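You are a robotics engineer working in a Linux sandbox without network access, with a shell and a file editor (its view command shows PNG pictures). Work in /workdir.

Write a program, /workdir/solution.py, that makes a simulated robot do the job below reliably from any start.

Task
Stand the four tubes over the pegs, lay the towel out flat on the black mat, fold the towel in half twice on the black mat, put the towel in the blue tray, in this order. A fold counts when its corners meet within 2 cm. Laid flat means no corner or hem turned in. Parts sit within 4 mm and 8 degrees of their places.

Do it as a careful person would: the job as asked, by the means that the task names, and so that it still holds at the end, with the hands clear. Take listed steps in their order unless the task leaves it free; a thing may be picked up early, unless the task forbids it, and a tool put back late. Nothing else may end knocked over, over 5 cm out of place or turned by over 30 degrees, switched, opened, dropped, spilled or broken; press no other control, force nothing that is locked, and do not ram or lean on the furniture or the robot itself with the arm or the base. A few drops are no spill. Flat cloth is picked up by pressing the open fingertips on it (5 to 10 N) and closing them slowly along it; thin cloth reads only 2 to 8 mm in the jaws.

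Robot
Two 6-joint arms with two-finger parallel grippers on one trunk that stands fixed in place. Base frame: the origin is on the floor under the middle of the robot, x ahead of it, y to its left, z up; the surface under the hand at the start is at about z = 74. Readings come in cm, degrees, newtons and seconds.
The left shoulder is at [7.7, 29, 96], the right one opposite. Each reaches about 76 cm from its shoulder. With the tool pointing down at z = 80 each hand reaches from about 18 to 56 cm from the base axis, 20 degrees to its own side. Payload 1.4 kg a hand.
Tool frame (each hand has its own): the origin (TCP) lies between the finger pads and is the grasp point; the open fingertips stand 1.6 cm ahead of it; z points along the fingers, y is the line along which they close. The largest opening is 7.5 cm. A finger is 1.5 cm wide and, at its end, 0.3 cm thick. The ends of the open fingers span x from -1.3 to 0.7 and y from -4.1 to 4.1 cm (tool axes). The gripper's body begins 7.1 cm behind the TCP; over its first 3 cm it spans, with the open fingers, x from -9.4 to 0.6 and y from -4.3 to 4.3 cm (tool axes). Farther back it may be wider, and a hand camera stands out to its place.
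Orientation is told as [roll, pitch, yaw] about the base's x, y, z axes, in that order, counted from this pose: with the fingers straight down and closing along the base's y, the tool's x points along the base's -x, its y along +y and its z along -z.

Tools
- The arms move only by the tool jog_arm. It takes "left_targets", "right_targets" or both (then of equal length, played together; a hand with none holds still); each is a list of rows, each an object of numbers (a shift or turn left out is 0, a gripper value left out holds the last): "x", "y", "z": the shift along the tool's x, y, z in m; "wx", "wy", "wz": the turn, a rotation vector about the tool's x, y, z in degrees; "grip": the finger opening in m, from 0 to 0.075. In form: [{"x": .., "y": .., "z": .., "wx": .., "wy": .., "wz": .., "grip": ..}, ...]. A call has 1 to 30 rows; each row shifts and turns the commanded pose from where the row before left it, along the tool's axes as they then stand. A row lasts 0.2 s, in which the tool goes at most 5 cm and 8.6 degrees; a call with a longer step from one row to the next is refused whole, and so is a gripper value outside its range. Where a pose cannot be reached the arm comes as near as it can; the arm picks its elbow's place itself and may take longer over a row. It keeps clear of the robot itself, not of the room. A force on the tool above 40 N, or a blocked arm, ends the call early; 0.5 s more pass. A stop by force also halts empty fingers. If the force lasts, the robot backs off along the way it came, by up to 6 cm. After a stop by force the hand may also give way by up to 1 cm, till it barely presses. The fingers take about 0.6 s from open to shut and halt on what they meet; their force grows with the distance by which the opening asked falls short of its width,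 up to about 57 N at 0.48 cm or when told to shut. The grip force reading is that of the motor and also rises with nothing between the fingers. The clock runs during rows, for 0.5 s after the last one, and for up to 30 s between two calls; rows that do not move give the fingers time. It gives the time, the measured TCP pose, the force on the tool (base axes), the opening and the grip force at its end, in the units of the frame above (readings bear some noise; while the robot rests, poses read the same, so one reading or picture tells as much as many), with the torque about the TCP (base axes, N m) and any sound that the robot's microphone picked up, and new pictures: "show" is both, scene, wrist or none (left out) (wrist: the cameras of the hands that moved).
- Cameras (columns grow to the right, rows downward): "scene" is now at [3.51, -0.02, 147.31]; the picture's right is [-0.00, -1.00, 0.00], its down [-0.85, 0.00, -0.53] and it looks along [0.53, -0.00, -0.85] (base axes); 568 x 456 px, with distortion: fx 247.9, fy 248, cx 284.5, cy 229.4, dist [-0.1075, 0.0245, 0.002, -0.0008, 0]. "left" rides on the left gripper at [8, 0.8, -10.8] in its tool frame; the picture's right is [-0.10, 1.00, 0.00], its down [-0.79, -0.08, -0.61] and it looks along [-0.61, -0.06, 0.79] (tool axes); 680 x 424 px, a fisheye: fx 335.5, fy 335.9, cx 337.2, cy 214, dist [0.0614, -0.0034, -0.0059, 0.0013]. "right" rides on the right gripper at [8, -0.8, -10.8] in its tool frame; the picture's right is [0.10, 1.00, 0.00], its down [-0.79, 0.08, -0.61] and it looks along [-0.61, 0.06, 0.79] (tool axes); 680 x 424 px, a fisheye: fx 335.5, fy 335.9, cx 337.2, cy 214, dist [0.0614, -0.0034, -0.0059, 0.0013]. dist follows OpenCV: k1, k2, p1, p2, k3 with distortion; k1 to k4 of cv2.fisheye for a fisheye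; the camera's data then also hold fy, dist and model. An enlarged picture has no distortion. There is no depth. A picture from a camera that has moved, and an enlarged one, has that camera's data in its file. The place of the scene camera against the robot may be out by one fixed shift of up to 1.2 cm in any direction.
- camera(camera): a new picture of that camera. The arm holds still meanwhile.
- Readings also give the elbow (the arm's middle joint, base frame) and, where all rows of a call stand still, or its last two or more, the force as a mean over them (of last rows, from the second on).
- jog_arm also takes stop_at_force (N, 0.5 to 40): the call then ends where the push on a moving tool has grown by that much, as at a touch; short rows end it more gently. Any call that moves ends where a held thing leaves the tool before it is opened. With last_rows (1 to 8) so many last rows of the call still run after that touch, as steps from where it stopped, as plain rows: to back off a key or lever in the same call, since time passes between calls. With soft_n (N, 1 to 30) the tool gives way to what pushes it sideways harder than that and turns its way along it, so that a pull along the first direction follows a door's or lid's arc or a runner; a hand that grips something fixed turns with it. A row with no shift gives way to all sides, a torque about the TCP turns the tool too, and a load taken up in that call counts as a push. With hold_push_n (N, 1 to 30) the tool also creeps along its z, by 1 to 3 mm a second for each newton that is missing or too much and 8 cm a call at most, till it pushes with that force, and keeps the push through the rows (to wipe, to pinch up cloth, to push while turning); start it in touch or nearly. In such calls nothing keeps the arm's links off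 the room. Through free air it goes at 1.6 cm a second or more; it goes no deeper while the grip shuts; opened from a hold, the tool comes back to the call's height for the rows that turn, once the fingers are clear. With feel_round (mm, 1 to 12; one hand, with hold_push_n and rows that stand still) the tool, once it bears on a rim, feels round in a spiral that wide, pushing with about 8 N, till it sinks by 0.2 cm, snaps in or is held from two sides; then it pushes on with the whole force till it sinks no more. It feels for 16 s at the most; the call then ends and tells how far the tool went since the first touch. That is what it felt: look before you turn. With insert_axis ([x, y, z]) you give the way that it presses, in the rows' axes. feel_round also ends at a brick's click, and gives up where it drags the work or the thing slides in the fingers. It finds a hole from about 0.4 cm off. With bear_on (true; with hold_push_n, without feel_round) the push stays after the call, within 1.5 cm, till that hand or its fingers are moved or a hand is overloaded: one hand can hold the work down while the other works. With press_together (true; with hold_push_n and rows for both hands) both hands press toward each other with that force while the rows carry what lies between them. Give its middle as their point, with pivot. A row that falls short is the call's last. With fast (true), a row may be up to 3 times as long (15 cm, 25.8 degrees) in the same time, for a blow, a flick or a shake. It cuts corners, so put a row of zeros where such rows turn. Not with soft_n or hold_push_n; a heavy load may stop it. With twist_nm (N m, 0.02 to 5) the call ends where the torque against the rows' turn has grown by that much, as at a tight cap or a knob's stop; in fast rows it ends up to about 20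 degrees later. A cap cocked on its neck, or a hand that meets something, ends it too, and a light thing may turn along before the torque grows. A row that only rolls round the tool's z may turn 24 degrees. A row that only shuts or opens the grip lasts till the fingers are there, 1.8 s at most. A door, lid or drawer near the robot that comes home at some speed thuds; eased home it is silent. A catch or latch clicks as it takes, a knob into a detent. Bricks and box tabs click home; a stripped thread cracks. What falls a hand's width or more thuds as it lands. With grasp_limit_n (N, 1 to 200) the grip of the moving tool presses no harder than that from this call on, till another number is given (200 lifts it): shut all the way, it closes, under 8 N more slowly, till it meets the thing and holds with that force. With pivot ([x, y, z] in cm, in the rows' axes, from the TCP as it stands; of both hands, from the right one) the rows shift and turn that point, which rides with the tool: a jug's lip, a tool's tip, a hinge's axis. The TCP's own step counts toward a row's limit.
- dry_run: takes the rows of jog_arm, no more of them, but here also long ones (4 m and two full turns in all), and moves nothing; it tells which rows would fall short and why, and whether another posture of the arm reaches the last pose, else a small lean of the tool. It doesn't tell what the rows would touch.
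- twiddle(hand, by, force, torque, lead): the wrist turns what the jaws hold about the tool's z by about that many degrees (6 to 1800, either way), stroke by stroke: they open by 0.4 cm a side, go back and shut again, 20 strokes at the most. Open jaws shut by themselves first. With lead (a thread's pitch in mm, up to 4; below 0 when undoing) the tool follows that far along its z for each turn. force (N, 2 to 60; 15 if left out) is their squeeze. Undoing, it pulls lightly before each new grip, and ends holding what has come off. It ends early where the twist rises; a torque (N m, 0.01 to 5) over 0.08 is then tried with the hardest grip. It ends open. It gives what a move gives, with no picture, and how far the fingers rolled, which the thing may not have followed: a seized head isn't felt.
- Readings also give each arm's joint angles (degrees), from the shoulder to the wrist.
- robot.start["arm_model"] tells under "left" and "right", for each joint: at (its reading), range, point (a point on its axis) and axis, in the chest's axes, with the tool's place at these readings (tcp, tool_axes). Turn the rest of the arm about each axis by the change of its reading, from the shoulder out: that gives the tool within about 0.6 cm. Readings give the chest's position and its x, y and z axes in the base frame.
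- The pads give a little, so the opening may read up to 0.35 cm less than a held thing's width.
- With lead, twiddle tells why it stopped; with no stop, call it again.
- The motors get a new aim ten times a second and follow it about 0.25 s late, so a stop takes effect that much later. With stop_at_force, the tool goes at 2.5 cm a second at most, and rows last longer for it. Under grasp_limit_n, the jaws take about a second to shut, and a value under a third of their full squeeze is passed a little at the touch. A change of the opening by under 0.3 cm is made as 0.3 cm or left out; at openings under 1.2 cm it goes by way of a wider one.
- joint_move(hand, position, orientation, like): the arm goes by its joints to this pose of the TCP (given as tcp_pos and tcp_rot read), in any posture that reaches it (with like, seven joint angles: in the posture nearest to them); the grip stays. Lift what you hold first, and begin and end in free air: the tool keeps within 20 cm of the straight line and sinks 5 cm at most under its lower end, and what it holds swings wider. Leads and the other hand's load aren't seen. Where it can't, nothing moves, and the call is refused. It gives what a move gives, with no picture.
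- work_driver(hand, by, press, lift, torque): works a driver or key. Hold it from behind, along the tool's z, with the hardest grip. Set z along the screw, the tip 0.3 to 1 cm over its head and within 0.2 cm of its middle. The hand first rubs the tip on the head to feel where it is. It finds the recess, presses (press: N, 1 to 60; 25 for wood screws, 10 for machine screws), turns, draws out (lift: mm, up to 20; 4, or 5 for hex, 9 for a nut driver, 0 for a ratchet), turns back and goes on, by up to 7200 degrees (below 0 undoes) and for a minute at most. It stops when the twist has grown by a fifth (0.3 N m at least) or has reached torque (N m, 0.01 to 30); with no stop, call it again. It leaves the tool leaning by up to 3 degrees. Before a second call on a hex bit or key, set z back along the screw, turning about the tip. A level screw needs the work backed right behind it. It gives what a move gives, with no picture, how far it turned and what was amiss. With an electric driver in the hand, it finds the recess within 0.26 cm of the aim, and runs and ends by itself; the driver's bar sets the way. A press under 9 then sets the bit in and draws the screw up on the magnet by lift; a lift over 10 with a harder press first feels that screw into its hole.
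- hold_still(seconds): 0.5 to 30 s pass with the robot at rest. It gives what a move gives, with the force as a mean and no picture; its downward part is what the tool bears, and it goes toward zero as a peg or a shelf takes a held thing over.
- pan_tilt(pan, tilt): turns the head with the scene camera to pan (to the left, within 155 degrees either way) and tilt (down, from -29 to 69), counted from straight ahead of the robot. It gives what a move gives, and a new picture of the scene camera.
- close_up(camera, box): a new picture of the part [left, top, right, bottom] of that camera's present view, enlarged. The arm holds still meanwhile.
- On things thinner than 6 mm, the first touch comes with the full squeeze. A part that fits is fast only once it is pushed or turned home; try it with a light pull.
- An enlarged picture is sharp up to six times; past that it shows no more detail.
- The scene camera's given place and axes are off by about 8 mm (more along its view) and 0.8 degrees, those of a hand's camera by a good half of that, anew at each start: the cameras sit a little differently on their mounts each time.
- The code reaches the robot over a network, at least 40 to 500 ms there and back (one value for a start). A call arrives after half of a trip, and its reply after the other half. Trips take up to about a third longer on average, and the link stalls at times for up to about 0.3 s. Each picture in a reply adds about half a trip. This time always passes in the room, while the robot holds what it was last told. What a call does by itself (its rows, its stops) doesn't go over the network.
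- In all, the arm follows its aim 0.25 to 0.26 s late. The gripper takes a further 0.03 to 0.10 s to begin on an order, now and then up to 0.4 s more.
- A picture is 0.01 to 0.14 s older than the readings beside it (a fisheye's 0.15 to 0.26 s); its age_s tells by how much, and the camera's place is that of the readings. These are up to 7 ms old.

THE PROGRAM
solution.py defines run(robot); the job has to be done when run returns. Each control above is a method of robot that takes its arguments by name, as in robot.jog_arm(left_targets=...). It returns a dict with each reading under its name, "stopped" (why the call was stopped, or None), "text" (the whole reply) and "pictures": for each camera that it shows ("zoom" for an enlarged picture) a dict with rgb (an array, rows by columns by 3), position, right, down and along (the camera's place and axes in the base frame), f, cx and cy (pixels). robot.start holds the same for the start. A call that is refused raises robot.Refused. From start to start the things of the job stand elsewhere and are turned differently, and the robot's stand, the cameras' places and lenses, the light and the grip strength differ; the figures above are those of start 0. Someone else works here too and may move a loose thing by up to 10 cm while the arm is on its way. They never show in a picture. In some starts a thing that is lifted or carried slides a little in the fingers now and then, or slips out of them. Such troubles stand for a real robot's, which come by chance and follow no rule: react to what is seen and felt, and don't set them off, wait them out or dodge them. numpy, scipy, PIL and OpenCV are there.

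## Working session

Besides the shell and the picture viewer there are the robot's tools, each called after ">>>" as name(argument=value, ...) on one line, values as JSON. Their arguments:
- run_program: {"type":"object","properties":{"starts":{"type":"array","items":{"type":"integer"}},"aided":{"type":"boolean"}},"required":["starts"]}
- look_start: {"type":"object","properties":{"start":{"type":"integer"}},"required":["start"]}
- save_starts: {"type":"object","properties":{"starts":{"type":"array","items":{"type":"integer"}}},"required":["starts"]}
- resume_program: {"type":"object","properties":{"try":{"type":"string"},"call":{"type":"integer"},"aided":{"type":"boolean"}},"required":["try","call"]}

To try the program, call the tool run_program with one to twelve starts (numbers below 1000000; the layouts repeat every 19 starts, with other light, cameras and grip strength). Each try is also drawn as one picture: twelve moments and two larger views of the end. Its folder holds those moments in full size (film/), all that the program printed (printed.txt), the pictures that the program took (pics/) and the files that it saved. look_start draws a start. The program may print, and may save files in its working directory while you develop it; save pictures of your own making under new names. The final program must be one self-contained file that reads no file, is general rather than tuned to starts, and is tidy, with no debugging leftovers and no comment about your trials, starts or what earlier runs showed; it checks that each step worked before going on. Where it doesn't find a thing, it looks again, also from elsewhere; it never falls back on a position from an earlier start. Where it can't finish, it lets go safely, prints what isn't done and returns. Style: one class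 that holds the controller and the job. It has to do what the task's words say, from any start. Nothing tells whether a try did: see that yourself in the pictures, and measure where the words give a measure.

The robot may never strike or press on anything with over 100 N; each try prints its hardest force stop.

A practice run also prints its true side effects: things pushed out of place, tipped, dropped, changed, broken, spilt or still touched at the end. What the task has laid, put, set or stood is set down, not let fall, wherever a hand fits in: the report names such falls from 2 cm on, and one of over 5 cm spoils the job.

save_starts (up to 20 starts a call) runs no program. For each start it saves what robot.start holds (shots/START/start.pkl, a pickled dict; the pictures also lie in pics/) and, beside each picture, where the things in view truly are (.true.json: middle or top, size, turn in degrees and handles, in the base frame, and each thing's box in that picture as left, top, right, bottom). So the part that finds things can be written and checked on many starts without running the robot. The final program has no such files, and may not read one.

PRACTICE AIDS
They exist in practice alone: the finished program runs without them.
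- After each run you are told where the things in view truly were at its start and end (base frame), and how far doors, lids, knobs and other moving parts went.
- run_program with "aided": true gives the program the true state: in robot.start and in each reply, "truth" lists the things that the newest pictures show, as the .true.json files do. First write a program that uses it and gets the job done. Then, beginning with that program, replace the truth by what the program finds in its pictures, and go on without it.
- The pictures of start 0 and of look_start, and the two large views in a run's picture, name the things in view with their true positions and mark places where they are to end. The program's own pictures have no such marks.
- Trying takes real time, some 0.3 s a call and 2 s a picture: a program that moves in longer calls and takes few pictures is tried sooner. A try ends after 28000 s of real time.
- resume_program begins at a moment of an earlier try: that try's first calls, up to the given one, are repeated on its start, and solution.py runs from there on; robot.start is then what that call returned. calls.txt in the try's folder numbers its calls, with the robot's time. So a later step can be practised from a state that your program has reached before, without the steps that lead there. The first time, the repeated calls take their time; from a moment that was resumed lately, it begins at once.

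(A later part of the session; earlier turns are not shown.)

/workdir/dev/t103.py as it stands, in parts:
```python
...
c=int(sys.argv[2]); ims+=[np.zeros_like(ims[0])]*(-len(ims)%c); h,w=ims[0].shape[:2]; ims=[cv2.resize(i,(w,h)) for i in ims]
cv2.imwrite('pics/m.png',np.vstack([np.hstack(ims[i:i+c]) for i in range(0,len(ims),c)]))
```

>>> run_program(starts=[192,193,194,195,196,197,198,199,200,201,202,203])

```text
start 192: the program ran to its end; ended at 958 s after 605 calls; force stops 0; side effects: none; picture: runs/150_start192/film.png
truly, at the start (base frame, cm): peg drainer middle [73.7, -27.7, 76.5], turned 117.0 degrees; rinsed tube middle [43.6, -26.2, 77.3], turned -38.0 degrees; rinsed tube middle [42.5, -32.7, 77.3], turned 111.0 degrees; rinsed tube middle [42.1, -38.9, 77.3], turned 159.0 degrees; rinsed tube middle [30.5, -29.0, 77.3], turned 176.0 degrees; towel middle [66.2, 34.8, 75.9], its own corners [[62.0, 40.4, 77.2], [60.7, 26.2, 74.5], [74.0, 25.8, 74.5], [73.8, 42.9, 74.8]], 30% lying open; black mat top [48.0, -1.5, 74.3], turned -90.0 degrees; tray top [38.2, 33.1, 74.4], turned -96.0 degrees; blue tray middle [38.2, 33.1, 75.1], turned -96.0 degrees
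truly, at the end (base frame, cm): peg drainer middle [71.4, -27.8, 76.5], turned 120.0 degrees; rinsed tube middle [70.2, -31.9, 78.7], turned -7.0 degrees; rinsed tube middle [72.5, -23.8, 78.7], turned 112.0 degrees; rinsed tube middle [75.3, -28.9, 78.7], turned 167.0 degrees; rinsed tube middle [67.3, -26.5, 78.7], turned 105.0 degrees; towel middle [37.8, 35.0, 74.9], its own corners [[30.4, 27.6, 75.5], [30.8, 29.1, 74.5], [30.5, 28.5, 74.7], [30.1, 27.6, 74.7]], 27% lying open; black mat top [48.0, -1.5, 74.3], turned -90.0 degrees; tray top [38.0, 33.7, 74.4], turned -96.0 degrees; blue tray middle [38.0, 33.7, 75.1], turned -96.0 degrees
while spreading the towel: stopped in row 4 (right hand): the held thing left the tool; the commanded pose is now the measured one
done

start 193: the program ran to its end; ended at 2040 s after 1195 calls; force stops 2, the hardest at 40 N; side effects: none; picture: runs/150_start193/film.png
truly, at the start (base frame, cm): peg drainer middle [62.3, -29.4, 76.5], turned 109.0 degrees; rinsed tube middle [26.5, -30.2, 77.3], turned -111.0 degrees; rinsed tube middle [50.4, -34.0, 77.3], turned -137.0 degrees; rinsed tube middle [28.7, -37.2, 77.3], turned -163.0 degrees; rinsed tube middle [37.0, -30.3, 77.3], turned -27.0 degrees; towel middle [59.8, 31.7, 75.9], its own corners [[55.1, 36.9, 77.2], [55.0, 22.7, 74.5], [68.4, 23.4, 74.5], [66.7, 40.4, 74.8]], 31% lying open; black mat top [43.0, -1.5, 74.3], turned -90.0 degrees; tray top [35.1, 34.4, 74.4], turned -94.0 degrees; blue tray middle [35.1, 34.4, 75.1], turned -94.0 degrees
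truly, at the end (base frame, cm): peg drainer middle [62.3, -29.4, 76.5], turned 109.0 degrees; rinsed tube middle [58.5, -27.4, 78.7], turned 149.0 degrees; rinsed tube middle [66.2, -31.3, 78.7], turned -157.0 degrees; rinsed tube middle [60.5, -33.1, 78.7], turned -93.0 degrees; rinsed tube middle [64.3, -25.5, 78.7], turned -27.0 degrees; towel middle [35.0, 34.9, 75.0], its own corners [[29.6, 26.6, 75.0], [29.3, 26.7, 75.5], [28.7, 27.6, 76.8], [29.2, 27.4, 75.2]], 26% lying open; black mat top [43.0, -1.5, 74.3], turned -90.0 degrees; tray top [35.1, 34.4, 74.4], turned -94.0 degrees; blue tray middle [35.1, 34.4, 75.1], turned -94.0 degrees
while spreading the towel: stopped in row 3 (right hand): the held thing left the tool; the commanded pose is now the measured one
beginning anew with the towel: stopped in row 6 (left hand): the force on the tool passed its limit at 40 N (the readings are from after the stop); the commanded pose is now the measured one
while spreading the towel: stopped in row 5 (left hand): the force on the tool passed its limit at 40 N (the readings are from after the stop); the commanded pose is now the measured one
done

start 194: the program ran to its end; ended at 2857 s after 1354 calls; force stops 1, the hardest at 40 N; side effects: none; picture: runs/150_start194/film.png
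truly, at the start (base frame, cm): peg drainer middle [63.6, -32.5, 76.5], turned -160.0 degrees; rinsed tube middle [37.7, -28.7, 77.3], turned -114.0 degrees; rinsed tube middle [40.4, -36.9, 77.3], turned -152.0 degrees; rinsed tube middle [31.5, -26.7, 77.3], turned 82.0 degrees; rinsed tube middle [44.2, -30.6, 77.3], turned -131.0 degrees; towel middle [67.6, 33.4, 75.9], its own corners [[61.5, 36.8, 77.2], [66.0, 23.3, 74.5], [78.4, 28.3, 74.5], [71.3, 43.8, 74.8]], 31% lying open; black mat top [48.0, -1.5, 74.3], turned -90.0 degrees; tray top [38.7, 33.2, 74.4], turned -87.0 degrees; blue tray middle [38.7, 33.2, 75.1], turned -87.0 degrees
truly, at the end (base frame, cm): peg drainer middle [63.6, -32.5, 76.5], turned -160.0 degrees; rinsed tube middle [65.4, -28.6, 78.7], turned -143.0 degrees; rinsed tube middle [67.4, -34.4, 78.7], turned -121.0 degrees; rinsed tube middle [59.8, -30.8, 78.7], turned 25.0 degrees; rinsed tube middle [61.9, -36.3, 78.7], turned -140.0 degrees; towel middle [40.1, 33.3, 74.9], its own corners [[35.3, 24.8, 75.5], [35.2, 24.4, 74.5], [35.6, 23.6, 75.4], [36.3, 24.8, 75.6]], 27% lying open; black mat top [48.0, -1.5, 74.3], turned -90.0 degrees; tray top [38.7, 33.2, 74.4], turned -87.0 degrees; blue tray middle [38.7, 33.2, 75.1], turned -87.0 degrees
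done

start 195: the program ran to its end; ended at 940 s after 541 calls; force stops 0; side effects: none; picture: runs/150_start195/film.png
truly, at the start (base frame, cm): peg drainer middle [61.4, -31.0, 76.5], turned 39.0 degrees; rinsed tube middle [26.8, -35.4, 77.3], turned -153.0 degrees; rinsed tube middle [48.8, -40.6, 77.3], turned -3.0 degrees; rinsed tube middle [33.9, -38.5, 77.3], turned -41.0 degrees; rinsed tube middle [30.0, -28.8, 77.3], turned 94.0 degrees; towel middle [50.3, 35.4, 75.9], its own corners [[46.2, 41.1, 77.2], [44.5, 27.0, 74.5], [57.9, 26.2, 74.5], [58.1, 43.3, 74.8]], 31% lying open; black mat top [38.0, -1.5, 74.3], turned -90.0 degrees; tray top [30.3, 32.6, 74.4], turned -93.0 degrees; blue tray middle [30.3, 32.6, 75.1], turned -93.0 degrees; low tub middle [50.7, 35.3, 76.0], turned -92.0 degrees
truly, at the end (base frame, cm): peg drainer middle [61.4, -31.0, 76.5], turned 39.0 degrees; rinsed tube middle [57.3, -30.4, 78.7], turned -83.0 degrees; rinsed tube middle [65.5, -31.3, 78.7], turned 27.0 degrees; rinsed tube middle [61.9, -26.8, 78.7], turned -31.0 degrees; rinsed tube middle [61.2, -35.2, 78.7], turned 54.0 degrees; towel middle [31.0, 34.0, 74.9], its own corners [[24.8, 25.2, 75.1], [24.9, 25.8, 75.5], [24.7, 26.5, 75.7], [25.4, 26.4, 74.7]], 27% lying open; black mat top [38.0, -1.5, 74.3], turned -90.0 degrees; tray top [30.0, 33.2, 74.4], turned -93.0 degrees; blue tray middle [30.0, 33.2, 75.1], turned -93.0 degrees; low tub middle [50.7, 35.3, 76.0], turned -92.0 degrees
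done

start 196: the program ran to its end; ended at 796 s after 508 calls; force stops 0; side effects: none; picture: runs/150_start196/film.png
truly, at the start (base frame, cm): peg drainer middle [62.3, -33.4, 76.5], turned 22.0 degrees; rinsed tube middle [40.8, -29.6, 77.3], turned 3.0 degrees; rinsed tube middle [49.6, -30.5, 77.3], turned 83.0 degrees; rinsed tube middle [30.8, -29.5, 77.3], turned -57.0 degrees; rinsed tube middle [38.0, -39.5, 77.3], turned 110.0 degrees; towel middle [61.9, 34.8, 75.9], its own corners [[56.7, 39.5, 77.2], [58.1, 25.3, 74.5], [71.3, 27.4, 74.5], [67.9, 44.1, 74.8]], 31% lying open; black mat top [48.0, -1.5, 74.3], turned -90.0 degrees; tray top [40.2, 32.9, 74.4], turned -90.0 degrees; blue tray middle [40.2, 32.9, 75.1], turned -90.0 degrees
truly, at the end (base frame, cm): peg drainer middle [62.3, -33.4, 76.5], turned 22.0 degrees; rinsed tube middle [60.8, -37.2, 78.7], turned 16.0 degrees; rinsed tube middle [64.1, -29.3, 78.7], turned 22.0 degrees; rinsed tube middle [58.6, -31.6, 78.7], turned 8.0 degrees; rinsed tube middle [66.2, -35.0, 78.7], turned 150.0 degrees; towel middle [40.4, 33.6, 74.9], its own corners [[33.7, 25.7, 75.3], [34.1, 26.6, 74.6], [34.6, 25.9, 74.7], [33.5, 25.5, 74.5]], 27% lying open; black mat top [48.0, -1.5, 74.3], turned -90.0 degrees; tray top [40.2, 32.9, 74.4], turned -91.0 degrees; blue tray middle [40.2, 32.9, 75.1], turned -91.0 degrees
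done

start 197: the program ran to its end; ended at 2093 s after 1337 calls; force stops 0; side effects: none; picture: runs/150_start197/film.png
truly, at the start (base frame, cm): peg drainer middle [55.0, -24.6, 76.5], turned -86.0 degrees; rinsed tube middle [61.5, -34.4, 77.3], turned -159.0 degrees; rinsed tube middle [44.9, -22.8, 77.3], turned 165.0 degrees; rinsed tube middle [37.8, -25.8, 77.3], turned -52.0 degrees; rinsed tube middle [35.7, -33.3, 77.3], turned -124.0 degrees; towel middle [55.4, 40.7, 75.9], its own corners [[50.9, 46.1, 77.2], [50.3, 31.8, 74.5], [63.6, 32.1, 74.5], [62.6, 49.1, 74.8]], 30% lying open; black mat top [43.0, 3.5, 74.3], turned -90.0 degrees; tray top [33.5, 39.2, 74.4], turned -93.0 degrees; blue tray middle [33.5, 39.2, 75.1], turned -93.0 degrees; low tub middle [55.8, 40.6, 76.0], turned -88.0 degrees
truly, at the end (base frame, cm): peg drainer middle [55.0, -24.6, 76.5], turned -87.0 degrees; rinsed tube middle [57.8, -21.6, 78.7], turned -108.0 degrees; rinsed tube middle [58.3, -27.5, 78.7], turned -135.0 degrees; rinsed tube middle [52.3, -27.9, 78.7], turned -63.0 degrees; rinsed tube middle [51.8, -22.0, 78.7], turned -103.0 degrees; towel middle [34.6, 38.6, 74.9], its own corners [[28.9, 29.4, 74.9], [29.8, 30.0, 75.1], [29.4, 30.7, 75.0], [29.5, 30.4, 74.7]], 27% lying open; black mat top [43.0, 3.5, 74.3], turned -90.0 degrees; tray top [33.5, 39.2, 74.4], turned -93.0 degrees; blue tray middle [33.5, 39.2, 75.1], turned -93.0 degrees; low tub middle [55.8, 40.6, 76.0], turned -88.0 degrees
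beginning anew with the towel: the fingers got no hold of the far edge
beginning anew with the towel: the fingers got no hold of the far edge
beginning anew with the towel: the fingers got no hold of the far edge
beginning anew with the towel: the corners of the twice folded towel do not meet
done

start 198: the program ran to its end; ended at 799 s after 531 calls; force stops 0; side effects: none; picture: runs/150_start198/film.png
truly, at the start (base frame, cm): peg drainer middle [56.8, -33.1, 76.5], turned -3.0 degrees; rinsed tube middle [21.6, -37.2, 77.3], turned 68.0 degrees; rinsed tube middle [35.2, -32.7, 77.3], turned -135.0 degrees; rinsed tube middle [22.6, -29.1, 77.3], turned -106.0 degrees; rinsed tube middle [28.1, -28.7, 77.3], turned -147.0 degrees; towel middle [57.5, 33.2, 75.9], its own corners [[52.4, 38.0, 77.2], [53.5, 23.8, 74.5], [66.7, 25.6, 74.5], [63.7, 42.4, 74.8]], 30% lying open; black mat top [38.0, -1.5, 74.3], turned -90.0 degrees; tray top [28.6, 34.4, 74.4], turned -86.0 degrees; blue tray middle [28.6, 34.4, 75.1], turned -86.0 degrees
truly, at the end (base frame, cm): peg drainer middle [56.8, -33.1, 76.5], turned -3.0 degrees; rinsed tube middle [53.9, -30.1, 78.7], turned 159.0 degrees; rinsed tube middle [59.8, -36.3, 78.7], turned -135.0 degrees; rinsed tube middle [53.7, -36.1, 78.7], turned 114.0 degrees; rinsed tube middle [60.0, -30.2, 78.7], turned -37.0 degrees; towel middle [29.0, 34.5, 74.9], its own corners [[23.5, 25.4, 75.1], [23.7, 25.5, 75.2], [24.1, 26.0, 75.5], [24.0, 26.2, 74.7]], 26% lying open; black mat top [38.0, -1.5, 74.3], turned -90.0 degrees; tray top [28.6, 34.4, 74.4], turned -86.0 degrees; blue tray middle [28.6, 34.4, 75.1], turned -86.0 degrees; low tub middle [58.0, 33.1, 76.0], turned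 -81.0 degrees
done

start 199: the program ran to its end; ended at 1894 s after 1098 calls; force stops 1, the hardest at 40 N; side effects: none; picture: runs/150_start199/film.png
truly, at the start (base frame, cm): peg drainer middle [50.0, -26.0, 76.5], turned -90.0 degrees; rinsed tube middle [41.2, -34.0, 77.3], turned 91.0 degrees; rinsed tube middle [51.0, -35.9, 77.3], turned 35.0 degrees; rinsed tube middle [28.5, -21.5, 77.3], turned -97.0 degrees; rinsed tube middle [35.5, -31.8, 77.3], turned -23.0 degrees; towel middle [60.1, 36.0, 75.9], its own corners [[56.2, 41.8, 77.2], [54.0, 27.8, 74.5], [67.3, 26.5, 74.5], [68.1, 43.6, 74.8]], 30% lying open; black mat top [43.0, 3.5, 74.3], turned -90.0 degrees; tray top [34.5, 38.0, 74.4], turned -90.0 degrees; blue tray middle [34.5, 38.0, 75.1], turned -90.0 degrees; low tub middle [60.4, 35.8, 76.0], turned -94.0 degrees
truly, at the end (base frame, cm): peg drainer middle [28.2, -32.3, 79.2], turned -64.0 degrees; rinsed tube middle [28.1, -20.2, 75.3], turned -50.0 degrees; rinsed tube middle [26.9, -33.3, 77.2], turned 86.0 degrees; rinsed tube middle [28.3, -35.6, 75.8], turned 5.0 degrees; rinsed tube middle [25.6, -30.2, 75.8], turned -82.0 degrees; towel middle [36.4, 38.8, 75.0], its own corners [[30.5, 30.6, 76.1], [30.5, 30.5, 74.5], [30.8, 30.1, 74.9], [31.1, 31.1, 75.5]], 26% lying open; black mat top [43.0, 3.5, 74.3], turned -90.0 degrees; tray top [34.5, 38.0, 74.4], turned -90.0 degrees; blue tray middle [34.5, 38.0, 75.1], turned -90.0 degrees
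while spreading the towel: stopped in row 7 (left hand): the held thing left the tool; the commanded pose is now the measured one
while spreading the towel: stopped in row 3 (right hand): the force on the tool passed its limit at 40 N (the readings are from after the stop); the commanded pose is now the measured one
beginning anew with the towel: the corners of the twice folded towel do not meet
gave up: not all of the tubes stand over pegs; not done: stand the tubes over the pegs

start 200: the program ran to its end; ended at 2568 s after 1282 calls; force stops 0; side effects: none; picture: runs/150_start200/film.png
truly, at the start (base frame, cm): peg drainer middle [51.8, -27.0, 76.5], turned 104.0 degrees; rinsed tube middle [29.6, -23.4, 77.3], turned 44.0 degrees; rinsed tube middle [39.1, -29.9, 77.3], turned -2.0 degrees; rinsed tube middle [29.9, -29.2, 77.3], turned 65.0 degrees; rinsed tube middle [34.6, -35.4, 77.3], turned 134.0 degrees; towel middle [57.0, 38.1, 75.9], its own corners [[53.6, 44.2, 77.2], [50.3, 30.3, 74.5], [63.5, 28.1, 74.5], [65.6, 45.0, 74.8]], 30% lying open; black mat top [43.0, 3.5, 74.3], turned -90.0 degrees; tray top [32.0, 38.0, 74.4], turned -90.0 degrees; blue tray middle [32.0, 38.0, 75.1], turned -90.0 degrees; low tub middle [57.4, 37.9, 76.0], turned -98.0 degrees
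truly, at the end (base frame, cm): peg drainer middle [51.8, -27.0, 76.5], turned 104.0 degrees; rinsed tube middle [49.6, -30.6, 78.7], turned -26.0 degrees; rinsed tube middle [54.1, -23.3, 78.7], turned -53.0 degrees; rinsed tube middle [48.2, -24.7, 78.7], turned 23.0 degrees; rinsed tube middle [55.5, -29.2, 78.7], turned 165.0 degrees; towel middle [33.6, 38.7, 74.9], its own corners [[28.6, 30.6, 75.8], [27.8, 30.8, 74.5], [27.8, 29.7, 74.9], [28.0, 30.7, 75.3]], 28% lying open; black mat top [43.0, 3.5, 74.3], turned -90.0 degrees; tray top [32.0, 38.0, 74.4], turned -90.0 degrees; blue tray middle [32.0, 38.0, 75.1], turned -90.0 degrees; low tub middle [57.4, 37.9, 76.0], turned -98.0 degrees
beginning anew with the towel: the corners of the twice folded towel do not meet
beginning anew with the towel: the corners did not meet in the first fold
done

start 201: the program ran to its end; ended at 3781 s after 2146 calls; force stops 1, the hardest at 40 N; side effects: none; picture: runs/150_start201/film.png
truly, at the start (base frame, cm): peg drainer middle [44.4, -34.3, 76.5], turned -172.0 degrees; rinsed tube middle [33.6, -28.2, 77.3], turned -97.0 degrees; rinsed tube middle [27.6, -39.0, 77.3], turned -36.0 degrees; rinsed tube middle [33.7, -36.3, 77.3], turned -105.0 degrees; rinsed tube middle [26.9, -31.0, 77.3], turned -162.0 degrees; towel middle [49.2, 32.5, 75.9], its own corners [[45.1, 38.2, 77.2], [43.3, 24.1, 74.5], [56.6, 23.2, 74.5], [57.0, 40.3, 74.8]], 30% lying open; black mat top [38.0, -1.5, 74.3], turned -90.0 degrees; tray top [28.0, 34.3, 74.4], turned -87.0 degrees; blue tray middle [28.0, 34.3, 75.1], turned -87.0 degrees; low tub middle [49.6, 32.3, 76.0], turned -93.0 degrees
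truly, at the end (base frame, cm): peg drainer middle [44.3, -34.3, 76.5], turned -172.0 degrees; rinsed tube middle [47.0, -31.0, 78.7], turned -97.0 degrees; rinsed tube middle [41.8, -37.8, 78.7], turned 27.0 degrees; rinsed tube middle [47.8, -37.0, 78.7], turned -106.0 degrees; rinsed tube middle [41.0, -31.9, 78.7], turned -92.0 degrees; towel middle [32.4, -1.2, 74.9], its own corners [[30.6, 20.3, 76.3], [45.9, -4.1, 75.1], [31.6, -19.5, 74.6], [39.3, 3.0, 74.4]], 43% lying open; black mat top [38.0, -1.5, 74.3], turned -90.0 degrees; tray top [27.8, 34.7, 74.4], turned -88.0 degrees; blue tray middle [27.8, 34.7, 75.1], turned -88.0 degrees; low tub middle [49.5, 32.7, 76.0], turned -94.0 degrees
while spreading the towel: stopped in row 5 (left hand): the held thing left the tool; the commanded pose is now the measured one
beginning anew with the towel: the corners of the twice folded towel do not meet
beginning anew with the towel: stopped in row 2 (left hand): the held thing left the tool; the commanded pose is now the measured one
while spreading the towel: stopped in row 3 (left hand): the held thing left the tool; the commanded pose is now the measured one
beginning anew with the towel: the corners of the twice folded towel do not meet
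while spreading the towel: stopped in row 7 (right hand): the held thing left the tool; the commanded pose is now the measured one
while spreading the towel: a pose was out of reach
beginning anew with the towel: the corners of the twice folded towel do not meet
beginning anew with the towel: the fingers got no hold of the far edge
while spreading the towel: stopped in row 4 (right hand): the held thing left the tool; the commanded pose is now the measured one
beginning anew with the towel: stopped in row 1 (left hand): the held thing left the tool; the commanded pose is now the measured one
gave up: the towel would not lie flat; not done: lay the towel out flat, fold it twice, put it in the tray

start 202: the program ran to its end; ended at 2509 s after 1489 calls; force stops 0; side effects: none; picture: runs/150_start202/film.png
truly, at the start (base frame, cm): peg drainer middle [65.3, -37.4, 76.5], turned -105.0 degrees; rinsed tube middle [54.5, -36.4, 77.3], turned 60.0 degrees; rinsed tube middle [27.7, -33.0, 77.3], turned -28.0 degrees; rinsed tube middle [30.6, -39.2, 77.3], turned 121.0 degrees; rinsed tube middle [48.9, -31.4, 77.3], turned -161.0 degrees; towel middle [62.8, 27.0, 75.9], its own corners [[58.6, 32.5, 77.2], [57.3, 18.3, 74.5], [70.7, 18.0, 74.5], [70.4, 35.1, 74.8]], 31% lying open; black mat top [43.0, -6.5, 74.3], turned -90.0 degrees; tray top [32.9, 27.4, 74.4], turned -91.0 degrees; blue tray middle [32.9, 27.4, 75.1], turned -91.0 degrees; low tub middle [63.2, 26.8, 76.0], turned -90.0 degrees
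truly, at the end (base frame, cm): peg drainer middle [65.2, -37.4, 76.5], turned -105.0 degrees; rinsed tube middle [67.4, -41.2, 78.7], turned 89.0 degrees; rinsed tube middle [61.7, -39.6, 78.7], turned 33.0 degrees; rinsed tube middle [63.3, -33.7, 78.7], turned -179.0 degrees; rinsed tube middle [69.1, -35.2, 78.7], turned 178.0 degrees; towel middle [33.7, 28.0, 74.9], its own corners [[27.8, 19.5, 75.0], [27.1, 20.5, 75.4], [27.2, 20.4, 75.5], [28.3, 20.1, 74.8]], 26% lying open; black mat top [43.0, -6.5, 74.3], turned -90.0 degrees; tray top [32.9, 27.4, 74.4], turned -91.0 degrees; blue tray middle [32.9, 27.4, 75.1], turned -91.0 degrees
beginning anew with the towel: the corners of the twice folded towel do not meet
while spreading the towel: a pose was out of reach
beginning anew with the towel: the fingers got no hold of the far edge
beginning anew with the towel: the corners of the twice folded towel do not meet
done

start 203: the program ran to its end; ended at 886 s after 533 calls; force stops 0; side effects: none; picture: runs/150_start203/film.png
truly, at the start (base frame, cm): peg drainer middle [50.7, -27.8, 76.5], turned 46.0 degrees; rinsed tube middle [38.9, -27.8, 77.3], turned -121.0 degrees; rinsed tube middle [36.4, -21.7, 77.3], turned -62.0 degrees; rinsed tube middle [32.1, -34.3, 77.3], turned 110.0 degrees; rinsed tube middle [30.0, -24.9, 77.3], turned -169.0 degrees; towel middle [59.6, 40.7, 75.9], its own corners [[56.2, 46.8, 77.2], [52.9, 33.0, 74.5], [66.1, 30.7, 74.5], [68.3, 47.7, 74.8]], 30% lying open; black mat top [43.0, 3.5, 74.3], turned -90.0 degrees; tray top [33.0, 37.4, 74.4], turned -91.0 degrees; blue tray middle [33.0, 37.4, 75.1], turned -91.0 degrees
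truly, at the end (base frame, cm): peg drainer middle [50.7, -27.8, 76.5], turned 46.0 degrees; rinsed tube middle [50.7, -23.5, 78.7], turned -142.0 degrees; rinsed tube middle [55.1, -27.8, 78.7], turned -82.0 degrees; rinsed tube middle [50.8, -32.1, 78.7], turned -180.0 degrees; rinsed tube middle [46.6, -27.8, 78.7], turned 140.0 degrees; towel middle [33.1, 38.7, 74.9], its own corners [[26.8, 30.6, 74.6], [26.6, 30.9, 74.7], [26.1, 31.6, 74.8], [27.5, 31.2, 74.5]], 27% lying open; black mat top [43.0, 3.5, 74.3], turned -90.0 degrees; tray top [33.0, 37.4, 74.4], turned -91.0 degrees; blue tray middle [33.0, 37.4, 75.1], turned -91.0 degrees
done
```

```bash
cd /workdir && ls runs/150_start199 runs/150_start199/film && ls runs/150_start199/pics | wc -l && head -3 runs/150_start199/calls.txt && grep -n -i "force on\|left the tool" runs/150_start199/calls.txt | cut -c1-300; ls runs/150_start199/pics | grep png | tr '\n' ' '; for s in $(seq 192 203); do stat -c '%y %n' runs/150_start$s/film.png; done
```

```text
runs/150_start199:
calls.txt
film
film.png
pics
printed.txt
solution.py

runs/150_start199/film:
00_0s.png
01_47s.png
02_107s.png
03_174s.png
04_277s.png
05_440s.png
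06_679s.png
07_842s.png
08_1038s.png
09_1284s.png
10_1663s.png
11_1894s.png
302
1 1.2 s joint_move
2 2.7 s joint_move
3 3.9 s pan_tilt
000_left.png 000_right.png 000_scene.png 003_scene.png 005_scene.png 006_zoom.png 009_left.png 013_left.png 016_left.png 020_left.png 024_left.png 027_left.png 031_left.png 035_left.png 040_right.png 044_right.png 047_right.png 051_right.png 055_right.png 058_right.png 062_right.png 066_right.png 071_zoom.png 075_right.png 076_zoom.png 086_right.png 087_zoom.png 089_right.png 090_zoom.png 097_right.png 098_zoom.png 1000_zoom.png 1015_zoom.png 103_zoom.png 1067_zoom.png 1068_scene.png 106_right.png 107_zoom.png 1083_left.png 1090_zoom.png 1094_zoom.png 1097_zoom.png 1099_zoom.png 1102_zoom.png 1104_zoom.png 1107_zoom.png 1109_zoom.png 1112_zoom.png 1114_zoom.png 1117_zoom.png 1119_zoom.png 1122_zoom.png 1124_zoom.png 1127_zoom.png 1129_zoom.png 1132_zoom.png 1134_zoom.png 1137_zoom.png 1139_zoom.png 1142_zoom.png 1144_zoom.png 1147_zoom.png 1150_zoom.png 1153_zoom.png 1155_zoom.png 1158_zoom.png 1160_zoom.png 1163_zoom.png 117_right.png 118_zoom.png 121_right.png 122_zoom.png 128_right.png 129_zoom.png 133_zoom.png 137_right.png 138_zoom.png 147_right.png 148_zoom.png 150_right.png 151_zoom.png 158_right.png 159_zoom.png 164_zoom.png 168_right.png 169_zoom.png 180_right.png 181_zoom.png 185_right.png 186_zoom.png 191_right.png 192_zoom.png 196_zoom.png 198_zoom.png 199_zoom.png 200_zoom.png 203_left.png 222_zoom.png 223_zoom.png 256_zoom.png 257_zoom.png 285_zoom.png 286_zoom.png 314_zoom.png 315_zoom.png 342_zoom.png 343_zoom.png 377_zoom.png 378_zoom.png 408_zoom.png 409_zoom.png 432_zoom.png 433_zoom.png 458_zoom.png 459_zoom.png 483_zoom.png 484_zoom.png 508_zoom.png 509_zoom.png 533_zoom.png 534_zoom.png 554_zoom.png 583_zoom.png 584_zoom.png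 604_zoom.png 635_zoom.png 636_zoom.png 663_zoom.png 664_zoom.png 679_zoom.png 681_zoom.png 709_zoom.png 723_zoom.png 774_zoom.png 788_zoom.png 801_zoom.png 804_zoom.png 805_zoom.png 829_zoom.png 830_zoom.png 855_zoom.png 856_zoom.png 879_zoom.png 880_zoom.png 911_zoom.png 912_zoom.png 936_zoom.png 937_zoom.png 958_zoom.png 972_zoom.png 974_zoom.png 1970-01-01 00:00:00.000000000 +0000 runs/150_start192/film.png
1970-01-01 00:00:00.000000000 +0000 runs/150_start193/film.png
1970-01-01 00:00:00.000000000 +0000 runs/150_start194/film.png
1970-01-01 00:00:00.000000000 +0000 runs/150_start195/film.png
1970-01-01 00:00:00.000000000 +0000 runs/150_start196/film.png
1970-01-01 00:00:00.000000000 +0000 runs/150_start197/film.png
1970-01-01 00:00:00.000000000 +0000 runs/150_start198/film.png
1970-01-01 00:00:00.000000000 +0000 runs/150_start199/film.png
1970-01-01 00:00:00.000000000 +0000 runs/150_start200/film.png
1970-01-01 00:00:00.000000000 +0000 runs/150_start201/film.png
1970-01-01 00:00:00.000000000 +0000 runs/150_start202/film.png
1970-01-01 00:00:00.000000000 +0000 runs/150_start203/film.png
```

View /workdir/runs/150_start199/film.png

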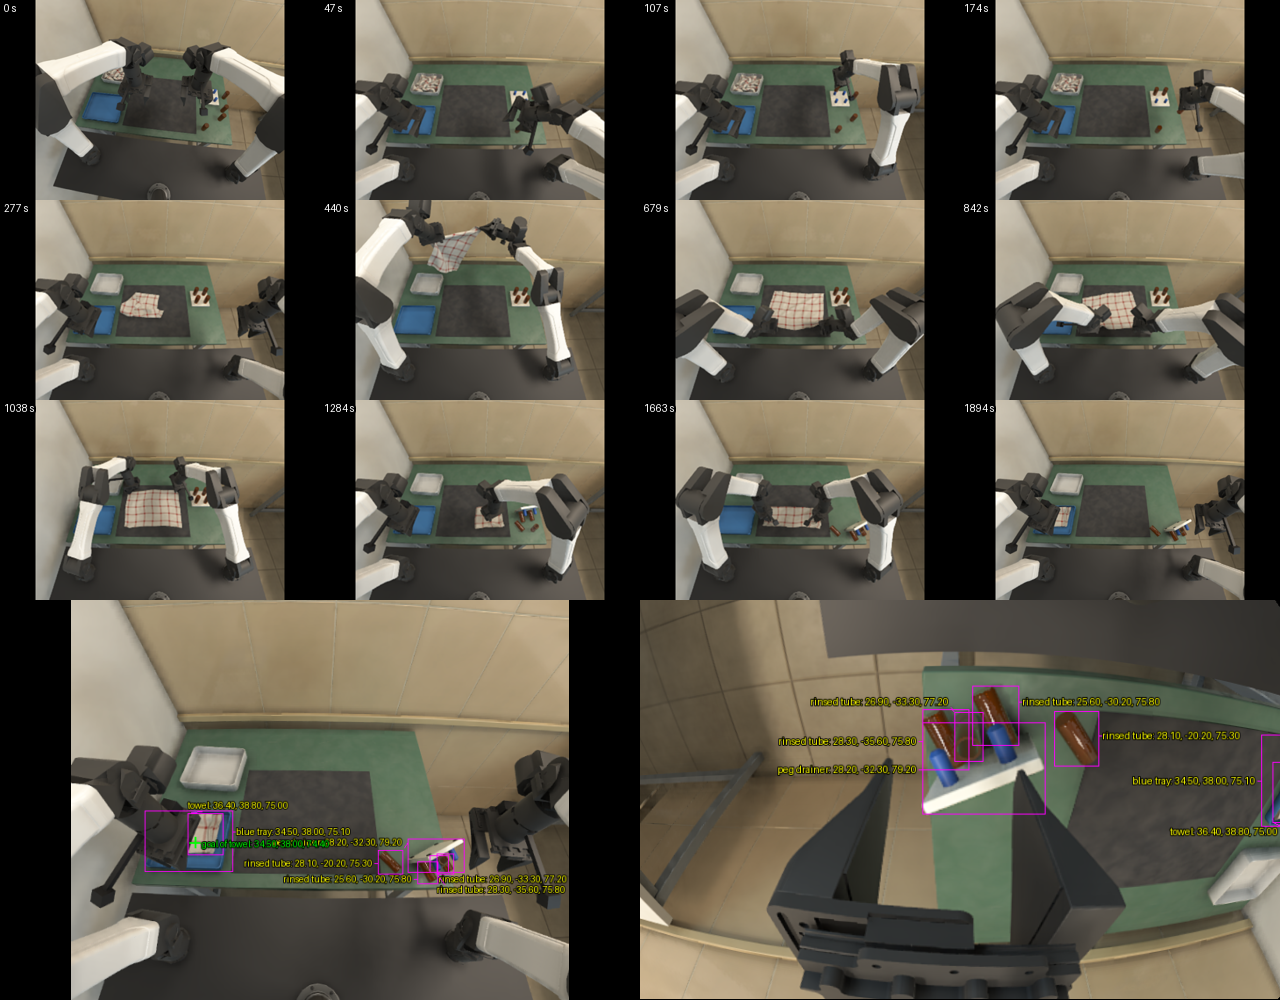

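```bash
cd /workdir && R=runs/150_start199; sed -n '600,725p' $R/calls.txt | cut -c1-110 | tr '\n' ';' | cut -c1-5000; python3 - <<'EOF'
import cv2,numpy as np
R='runs/150_start199/pics/'
ims=[]
for n in ['663','664','679','681','709','723']:
    im=cv2.imread(R+n+'_zoom.png'); im=cv2.resize(im,(640,int(640*im.shape[0]/im.shape[1]))); c=np.zeros((520,640,3),np.uint8); c[:min(520,len(im))]=im[:520]; cv2.putText(c,n,(5,20),0,0.7,(0,255,255),2); ims.append(c)
cv2.imwrite('pics/m.png',np.vstack([np.hstack(ims[:3]),np.hstack(ims[3:])]))
EOF
cat src/c_motion.py
```

```text
600 1108.8 s jog_arm;601 1109.9 s jog_arm;602 1111.6 s jog_arm;603 1112.7 s jog_arm;604 1114.2 s jog_arm;605 1116.8 s jog_arm;606 1117.0 s close_up;607 1117.3 s close_up;608 1122.0 s jog_arm;609 1123.3 s jog_arm;610 1124.2 s jog_arm;611 1125.1 s jog_arm;612 1126.6 s jog_arm;613 1127.7 s jog_arm;614 1128.8 s jog_arm;615 1129.9 s jog_arm;616 1131.5 s jog_arm;617 1133.1 s jog_arm;618 1134.7 s jog_arm;619 1135.8 s jog_arm;620 1136.9 s jog_arm;621 1138.0 s jog_arm;622 1138.2 s close_up;623 1141.8 s jog_arm;624 1142.0 s close_up;625 1145.4 s jog_arm;626 1146.3 s jog_arm;627 1147.2 s jog_arm;628 1148.3 s jog_arm;629 1150.0 s jog_arm;630 1155.1 s jog_arm;631 1156.4 s jog_arm;632 1157.3 s jog_arm;633 1158.2 s jog_arm;634 1159.1 s jog_arm;635 1160.6 s jog_arm;636 1161.7 s jog_arm;637 1162.8 s jog_arm;638 1164.4 s jog_arm;639 1165.7 s jog_arm;640 1167.3 s jog_arm;641 1169.0 s jog_arm;642 1171.4 s jog_arm;643 1172.7 s jog_arm;644 1174.0 s jog_arm;645 1174.9 s jog_arm;646 1175.8 s jog_arm;647 1177.3 s jog_arm;648 1178.4 s jog_arm;649 1180.1 s jog_arm;650 1183.9 s jog_arm;651 1184.1 s close_up;652 1188.1 s jog_arm;653 1189.5 s jog_arm;654 1190.3 s jog_arm;655 1191.2 s jog_arm;656 1192.8 s jog_arm;657 1193.8 s jog_arm;658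 1194.9 s jog_arm;659 1196.1 s jog_arm;660 1197.5 s jog_arm;661 1198.5 s jog_arm;662 1199.7 s jog_arm;663 1201.4 s jog_arm;664 1205.5 s jog_arm;665 1205.7 s close_up;666 1208.6 s jog_arm;667 1209.9 s jog_arm;668 1210.8 s jog_arm;669 1212.1 s jog_arm;670 1213.2 s jog_arm;671 1214.3 s jog_arm;672 1215.4 s jog_arm;673 1216.6 s jog_arm;674 1217.7 s jog_arm;675 1219.3 s jog_arm;676 1220.9 s jog_arm;677 1222.0 s jog_arm;678 1223.1 s jog_arm;679 1224.2 s jog_arm;680 1229.4 s jog_arm;681 1230.5 s jog_arm;682 1232.4 s jog_arm;683 1234.1 s jog_arm;684 1238.2 s jog_arm;685 1241.2 s jog_arm;686 1242.5 s jog_arm;687 1243.3 s jog_arm;688 1244.2 s jog_arm;689 1245.7 s jog_arm;690 1246.8 s jog_arm;691 1247.9 s jog_arm;692 1249.0 s jog_arm;693 1250.1 s jog_arm;694 1251.7 s jog_arm;695 1252.8 s jog_arm;696 1253.9 s jog_arm;697 1255.0 s jog_arm;698 1256.1 s jog_arm;699 1257.8 s jog_arm;700 1259.9 s jog_arm;701 1261.2 s jog_arm;702 1262.2 s jog_arm;703 1263.1 s jog_arm;704 1264.6 s jog_arm;705 1265.7 s jog_arm;706 1266.8 s jog_arm;707 1268.0 s jog_arm;708 1269.1 s jog_arm;709 1270.2 s jog_arm;710 1271.8 s jog_arm;711 1272.9 s jog_arm;712 1274.0 s jog_arm;713 1275.7 s jog_arm;714 1278.4 s jog_arm;715 1278.6 s close_up;716 1283.6 s jog_arm;717 1284.9 s jog_arm;718 1285.8 s jog_arm;719 1287.3 s jog_arm;720 1288.4 s jog_arm;721 1289.5 s jog_arm;722 1290.6 s jog_arm;723 1291.7 s jog_arm;724 1292.8 s jog_arm;725 1293.9 s jog_arm;
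    # -------------------------------------------------------------------- motion

    def call(self, tool, **arguments):
        try:
            reply = getattr(self.robot, tool)(**arguments)
        except self.robot.Refused as refusal:
            raise Blocked(f"{tool} was refused: {refusal}") from refusal
        self.now.update(reply)
        return reply

    def take_over(self, hand, q):
        """Start afresh from joint angles, reached by the robot's own joint move, which tells it what to aim at."""
        p, frame = self.chain(hand, q)[0]
        angles = Rotation.from_matrix(frame @ FINGERS_DOWN).as_euler("xyz", degrees=True)
        try:
            there = not self.call("joint_move", hand=hand, position=p.tolist(), orientation=angles.tolist(),
                                  like=list(self.now[hand + "_joint angles"]))["stopped"]
        except Blocked:
            there = False
        self.sent[hand] = self.goal[hand] = q if there else self.joints(hand)
        self.lead[hand] = np.zeros(6)

    def send(self, aims, grips=None, fast=False, again=True):
        """Play joint aims (hand: list) and openings (hand: one number, or one for each of the first aims)."""
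        path, firsts = [dict(self.sent)], []
        for aim in zip(*aims.values()):
            for parts in itertools.count(1):
                steps = {hand: np.linspace(path[-1][hand], q, parts + 1) for hand, q in zip(aims, aim)}
                if all(np.all(self.length(self.rows(hand, steps[hand]).reshape(-1, 2, 3)) < ROW_LIMITS * (3 if fast else 1))
                       for hand in aims):
                    break
            firsts.append(len(path) - 1)
            path += [{hand: steps[hand][i + 1] for hand in aims} for i in range(parts)]
        rows = {hand: [dict(zip(ROW_NAMES, row)) for row in self.rows(hand, np.array([q[hand] for q in path])).tolist()]
                for hand in aims}
        for hand, openings in (grips or {}).items():
            for first, opening in zip(firsts, np.atleast_1d(openings)):
                rows[hand][first]["grip"] = float(opening) / 100
        for first in range(0, len(path) - 1, 30):
            reply = self.call("jog_arm", fast=fast, **{hand + "_targets": rows[hand][first:first + 30] for hand in aims})
            self.sent.update(path[:first + 31][-1])
            if reply["stopped"] or "hand out of reach" in reply["text"]:
                goals, rest = dict(self.goal), path[min(first + 30, len(path) - 1):]
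                for hand in aims:
                    self.take_over(hand, self.joints(hand))
                if reply["stopped"] or not again:
                    raise Blocked(reply["stopped"] or "a pose was out of reach")
                self.goal = goals
                self.send({hand: [q[hand] for q in rest] for hand in aims}, again=False)
                return

    def rows(self, hand, path):
        """The rows of jog_arm that lead along a path of joint angles."""
        p, frames = self.chain(hand, path)[0]
        shifts = np.einsum("nij,ni->nj", frames[:-1], np.diff(p, axis=0)) / 100
        return np.c_[shifts, self.turn_between(frames[:-1], frames[1:])]

    def follow(self, paths, grips=None, fast=False, forces=None):
        """Follow paths of joint angles, each joint's aim leading it by its friction and its lag.

        forces (hand: vector, in N) are what the fingertips are to exert meanwhile.
        """
        aims = {hand: [] for hand in paths}
        for hand, path in paths.items():
            for q in np.clip([*path, path[-1]], JOINT_LOW + 1, JOINT_HIGH - 1):
                change, self.goal[hand] = q - self.goal[hand], q
                self.lead[hand] = np.clip(self.lead[hand] + 6 * change, -FRICTION, FRICTION)
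                (p, frame), points, spins = self.chain(hand, q)
                torque = np.cross(spins, p + frame @ FINGERTIP - points) @ (forces[hand] if forces else 0 * UP) / 100
                ahead = self.lead[hand] + np.clip(LAG * change, -6, 6) + np.degrees(torque / STIFFNESS)
                aims[hand].append(np.clip(q + ahead - SAG, JOINT_LOW, JOINT_HIGH))
        self.send(aims, grips, fast)

    def line(self, a, b, count):
        turn = self.turn_between(a[1], b[1])
        return [(a[0] + (b[0] - a[0]) * s, a[1] @ self.turn(turn * s))
                for s in np.arange(1, count + 1) / count]

    def glide(self, ways, step=3.5, grips=None):
        """Move hands together in straight lines through their lists of poses."""
        at = {hand: self.aim(hand) for hand in ways}
        paths = {hand: [] for hand in ways}
        for poses in zip(*ways.values()):
            to = dict(zip(ways, poses))
            count = 1 + int(max(max(self.length(to[hand][0] - at[hand][0]) / step,
                                    self.angle_between(at[hand][1], to[hand][1]) / max(7.5, 1.7 * step)) for hand in ways))
            for hand in ways:
                paths[hand] += [self.joints_for(hand, pose) for pose in self.line(at[hand], to[hand], count)]
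            at = to
        self.follow(paths, grips, fast=step > 5)

    def move(self, hand, *poses, step=3.5, grip=None):
        self.glide({hand: poses}, step, None if grip is None else {hand: grip})

    def sweep(self, poses, grip=None):
        """Move hands (hand: pose) through free air, evenly in their joints, in an arch if need be."""
        ends = {hand: np.array([self.goal[hand], self.joints_for(hand, pose)]) for hand, pose in poses.items()}
        count = 3 * max(int(np.ptp(ends[hand], axis=0).max() / 15) + 2 for hand in ends)
        arch = np.sin(np.linspace(0, np.pi, count + 1))[:, None] * UP
        paths = {}
        for hand in ends:
            p, frame = self.true_pose(hand, np.linspace(*ends[hand], count + 1))
            p[:, 2] = np.maximum(p[:, 2], np.linspace(p[0, 2], p[-1, 2], count + 1))
            ways = (p + np.arange(0, 13, 3)[:, None, None] * arch, frame)
            room = np.minimum(self.room(hand, (ways[0], np.broadcast_to(frame, (5, *frame.shape)))), ROOM)
            paths[hand] = self.joints_for(hand, (ways[0][np.argmax(room.sum(1).round(1))], frame))[3::3]
        self.follow(paths, None if grip is None else dict.fromkeys(paths, grip))

    def settle(self, *hands, within=0.2, tries=4):
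        """Nudge the joints that friction has left short, till the hands are where they were sent."""
        for _ in range(tries):
            aims = {}
            for hand in hands:
                (p, frame), (goal, goal_frame) = self.pose(hand), self.aim(hand)
                if max(np.linalg.norm(p - goal), np.linalg.norm(self.turn_between(frame, goal_frame)) / 6) < within:
                    continue
                short, lead = self.goal[hand] - self.joints(hand), self.lead[hand]
                pushing = short * lead > 0
                nudged = np.where(pushing, np.sign(short) * np.maximum(np.abs(lead + short), 0.8 * FRICTION),
                                  0.8 * FRICTION * np.sign(short))
                self.lead[hand] = np.clip(np.where(np.abs(short) > within / 2, nudged, lead),
                                          -2.5 * FRICTION, 2.5 * FRICTION)
                aims[hand] = [np.clip(self.goal[hand] + self.lead[hand] - SAG, JOINT_LOW, JOINT_HIGH)]
            if not aims:
                return
            self.send(aims)

    def grip(self, openings):
        """Open or shut fingers (hand: opening) while the hands stand."""
        self.send({hand: [self.sent[hand]] for hand in openings}, openings)

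    def squeeze(self, hands, force):
        """Limit how hard, and so how fast, the fingers shut."""
        for hand in hands:
            self.call("jog_arm", grasp_limit_n=force, **{hand + "_targets": [{"x": 0}]})

    def parked(self, hand):
        return ARM_BASE[hand] + [13.5, -1 if hand == "left" else -5, 0], self.axes(-15 if hand == "left" else -5)

    def park(self, *hands):
        self.sweep({hand: self.parked(hand) for hand in hands})
```

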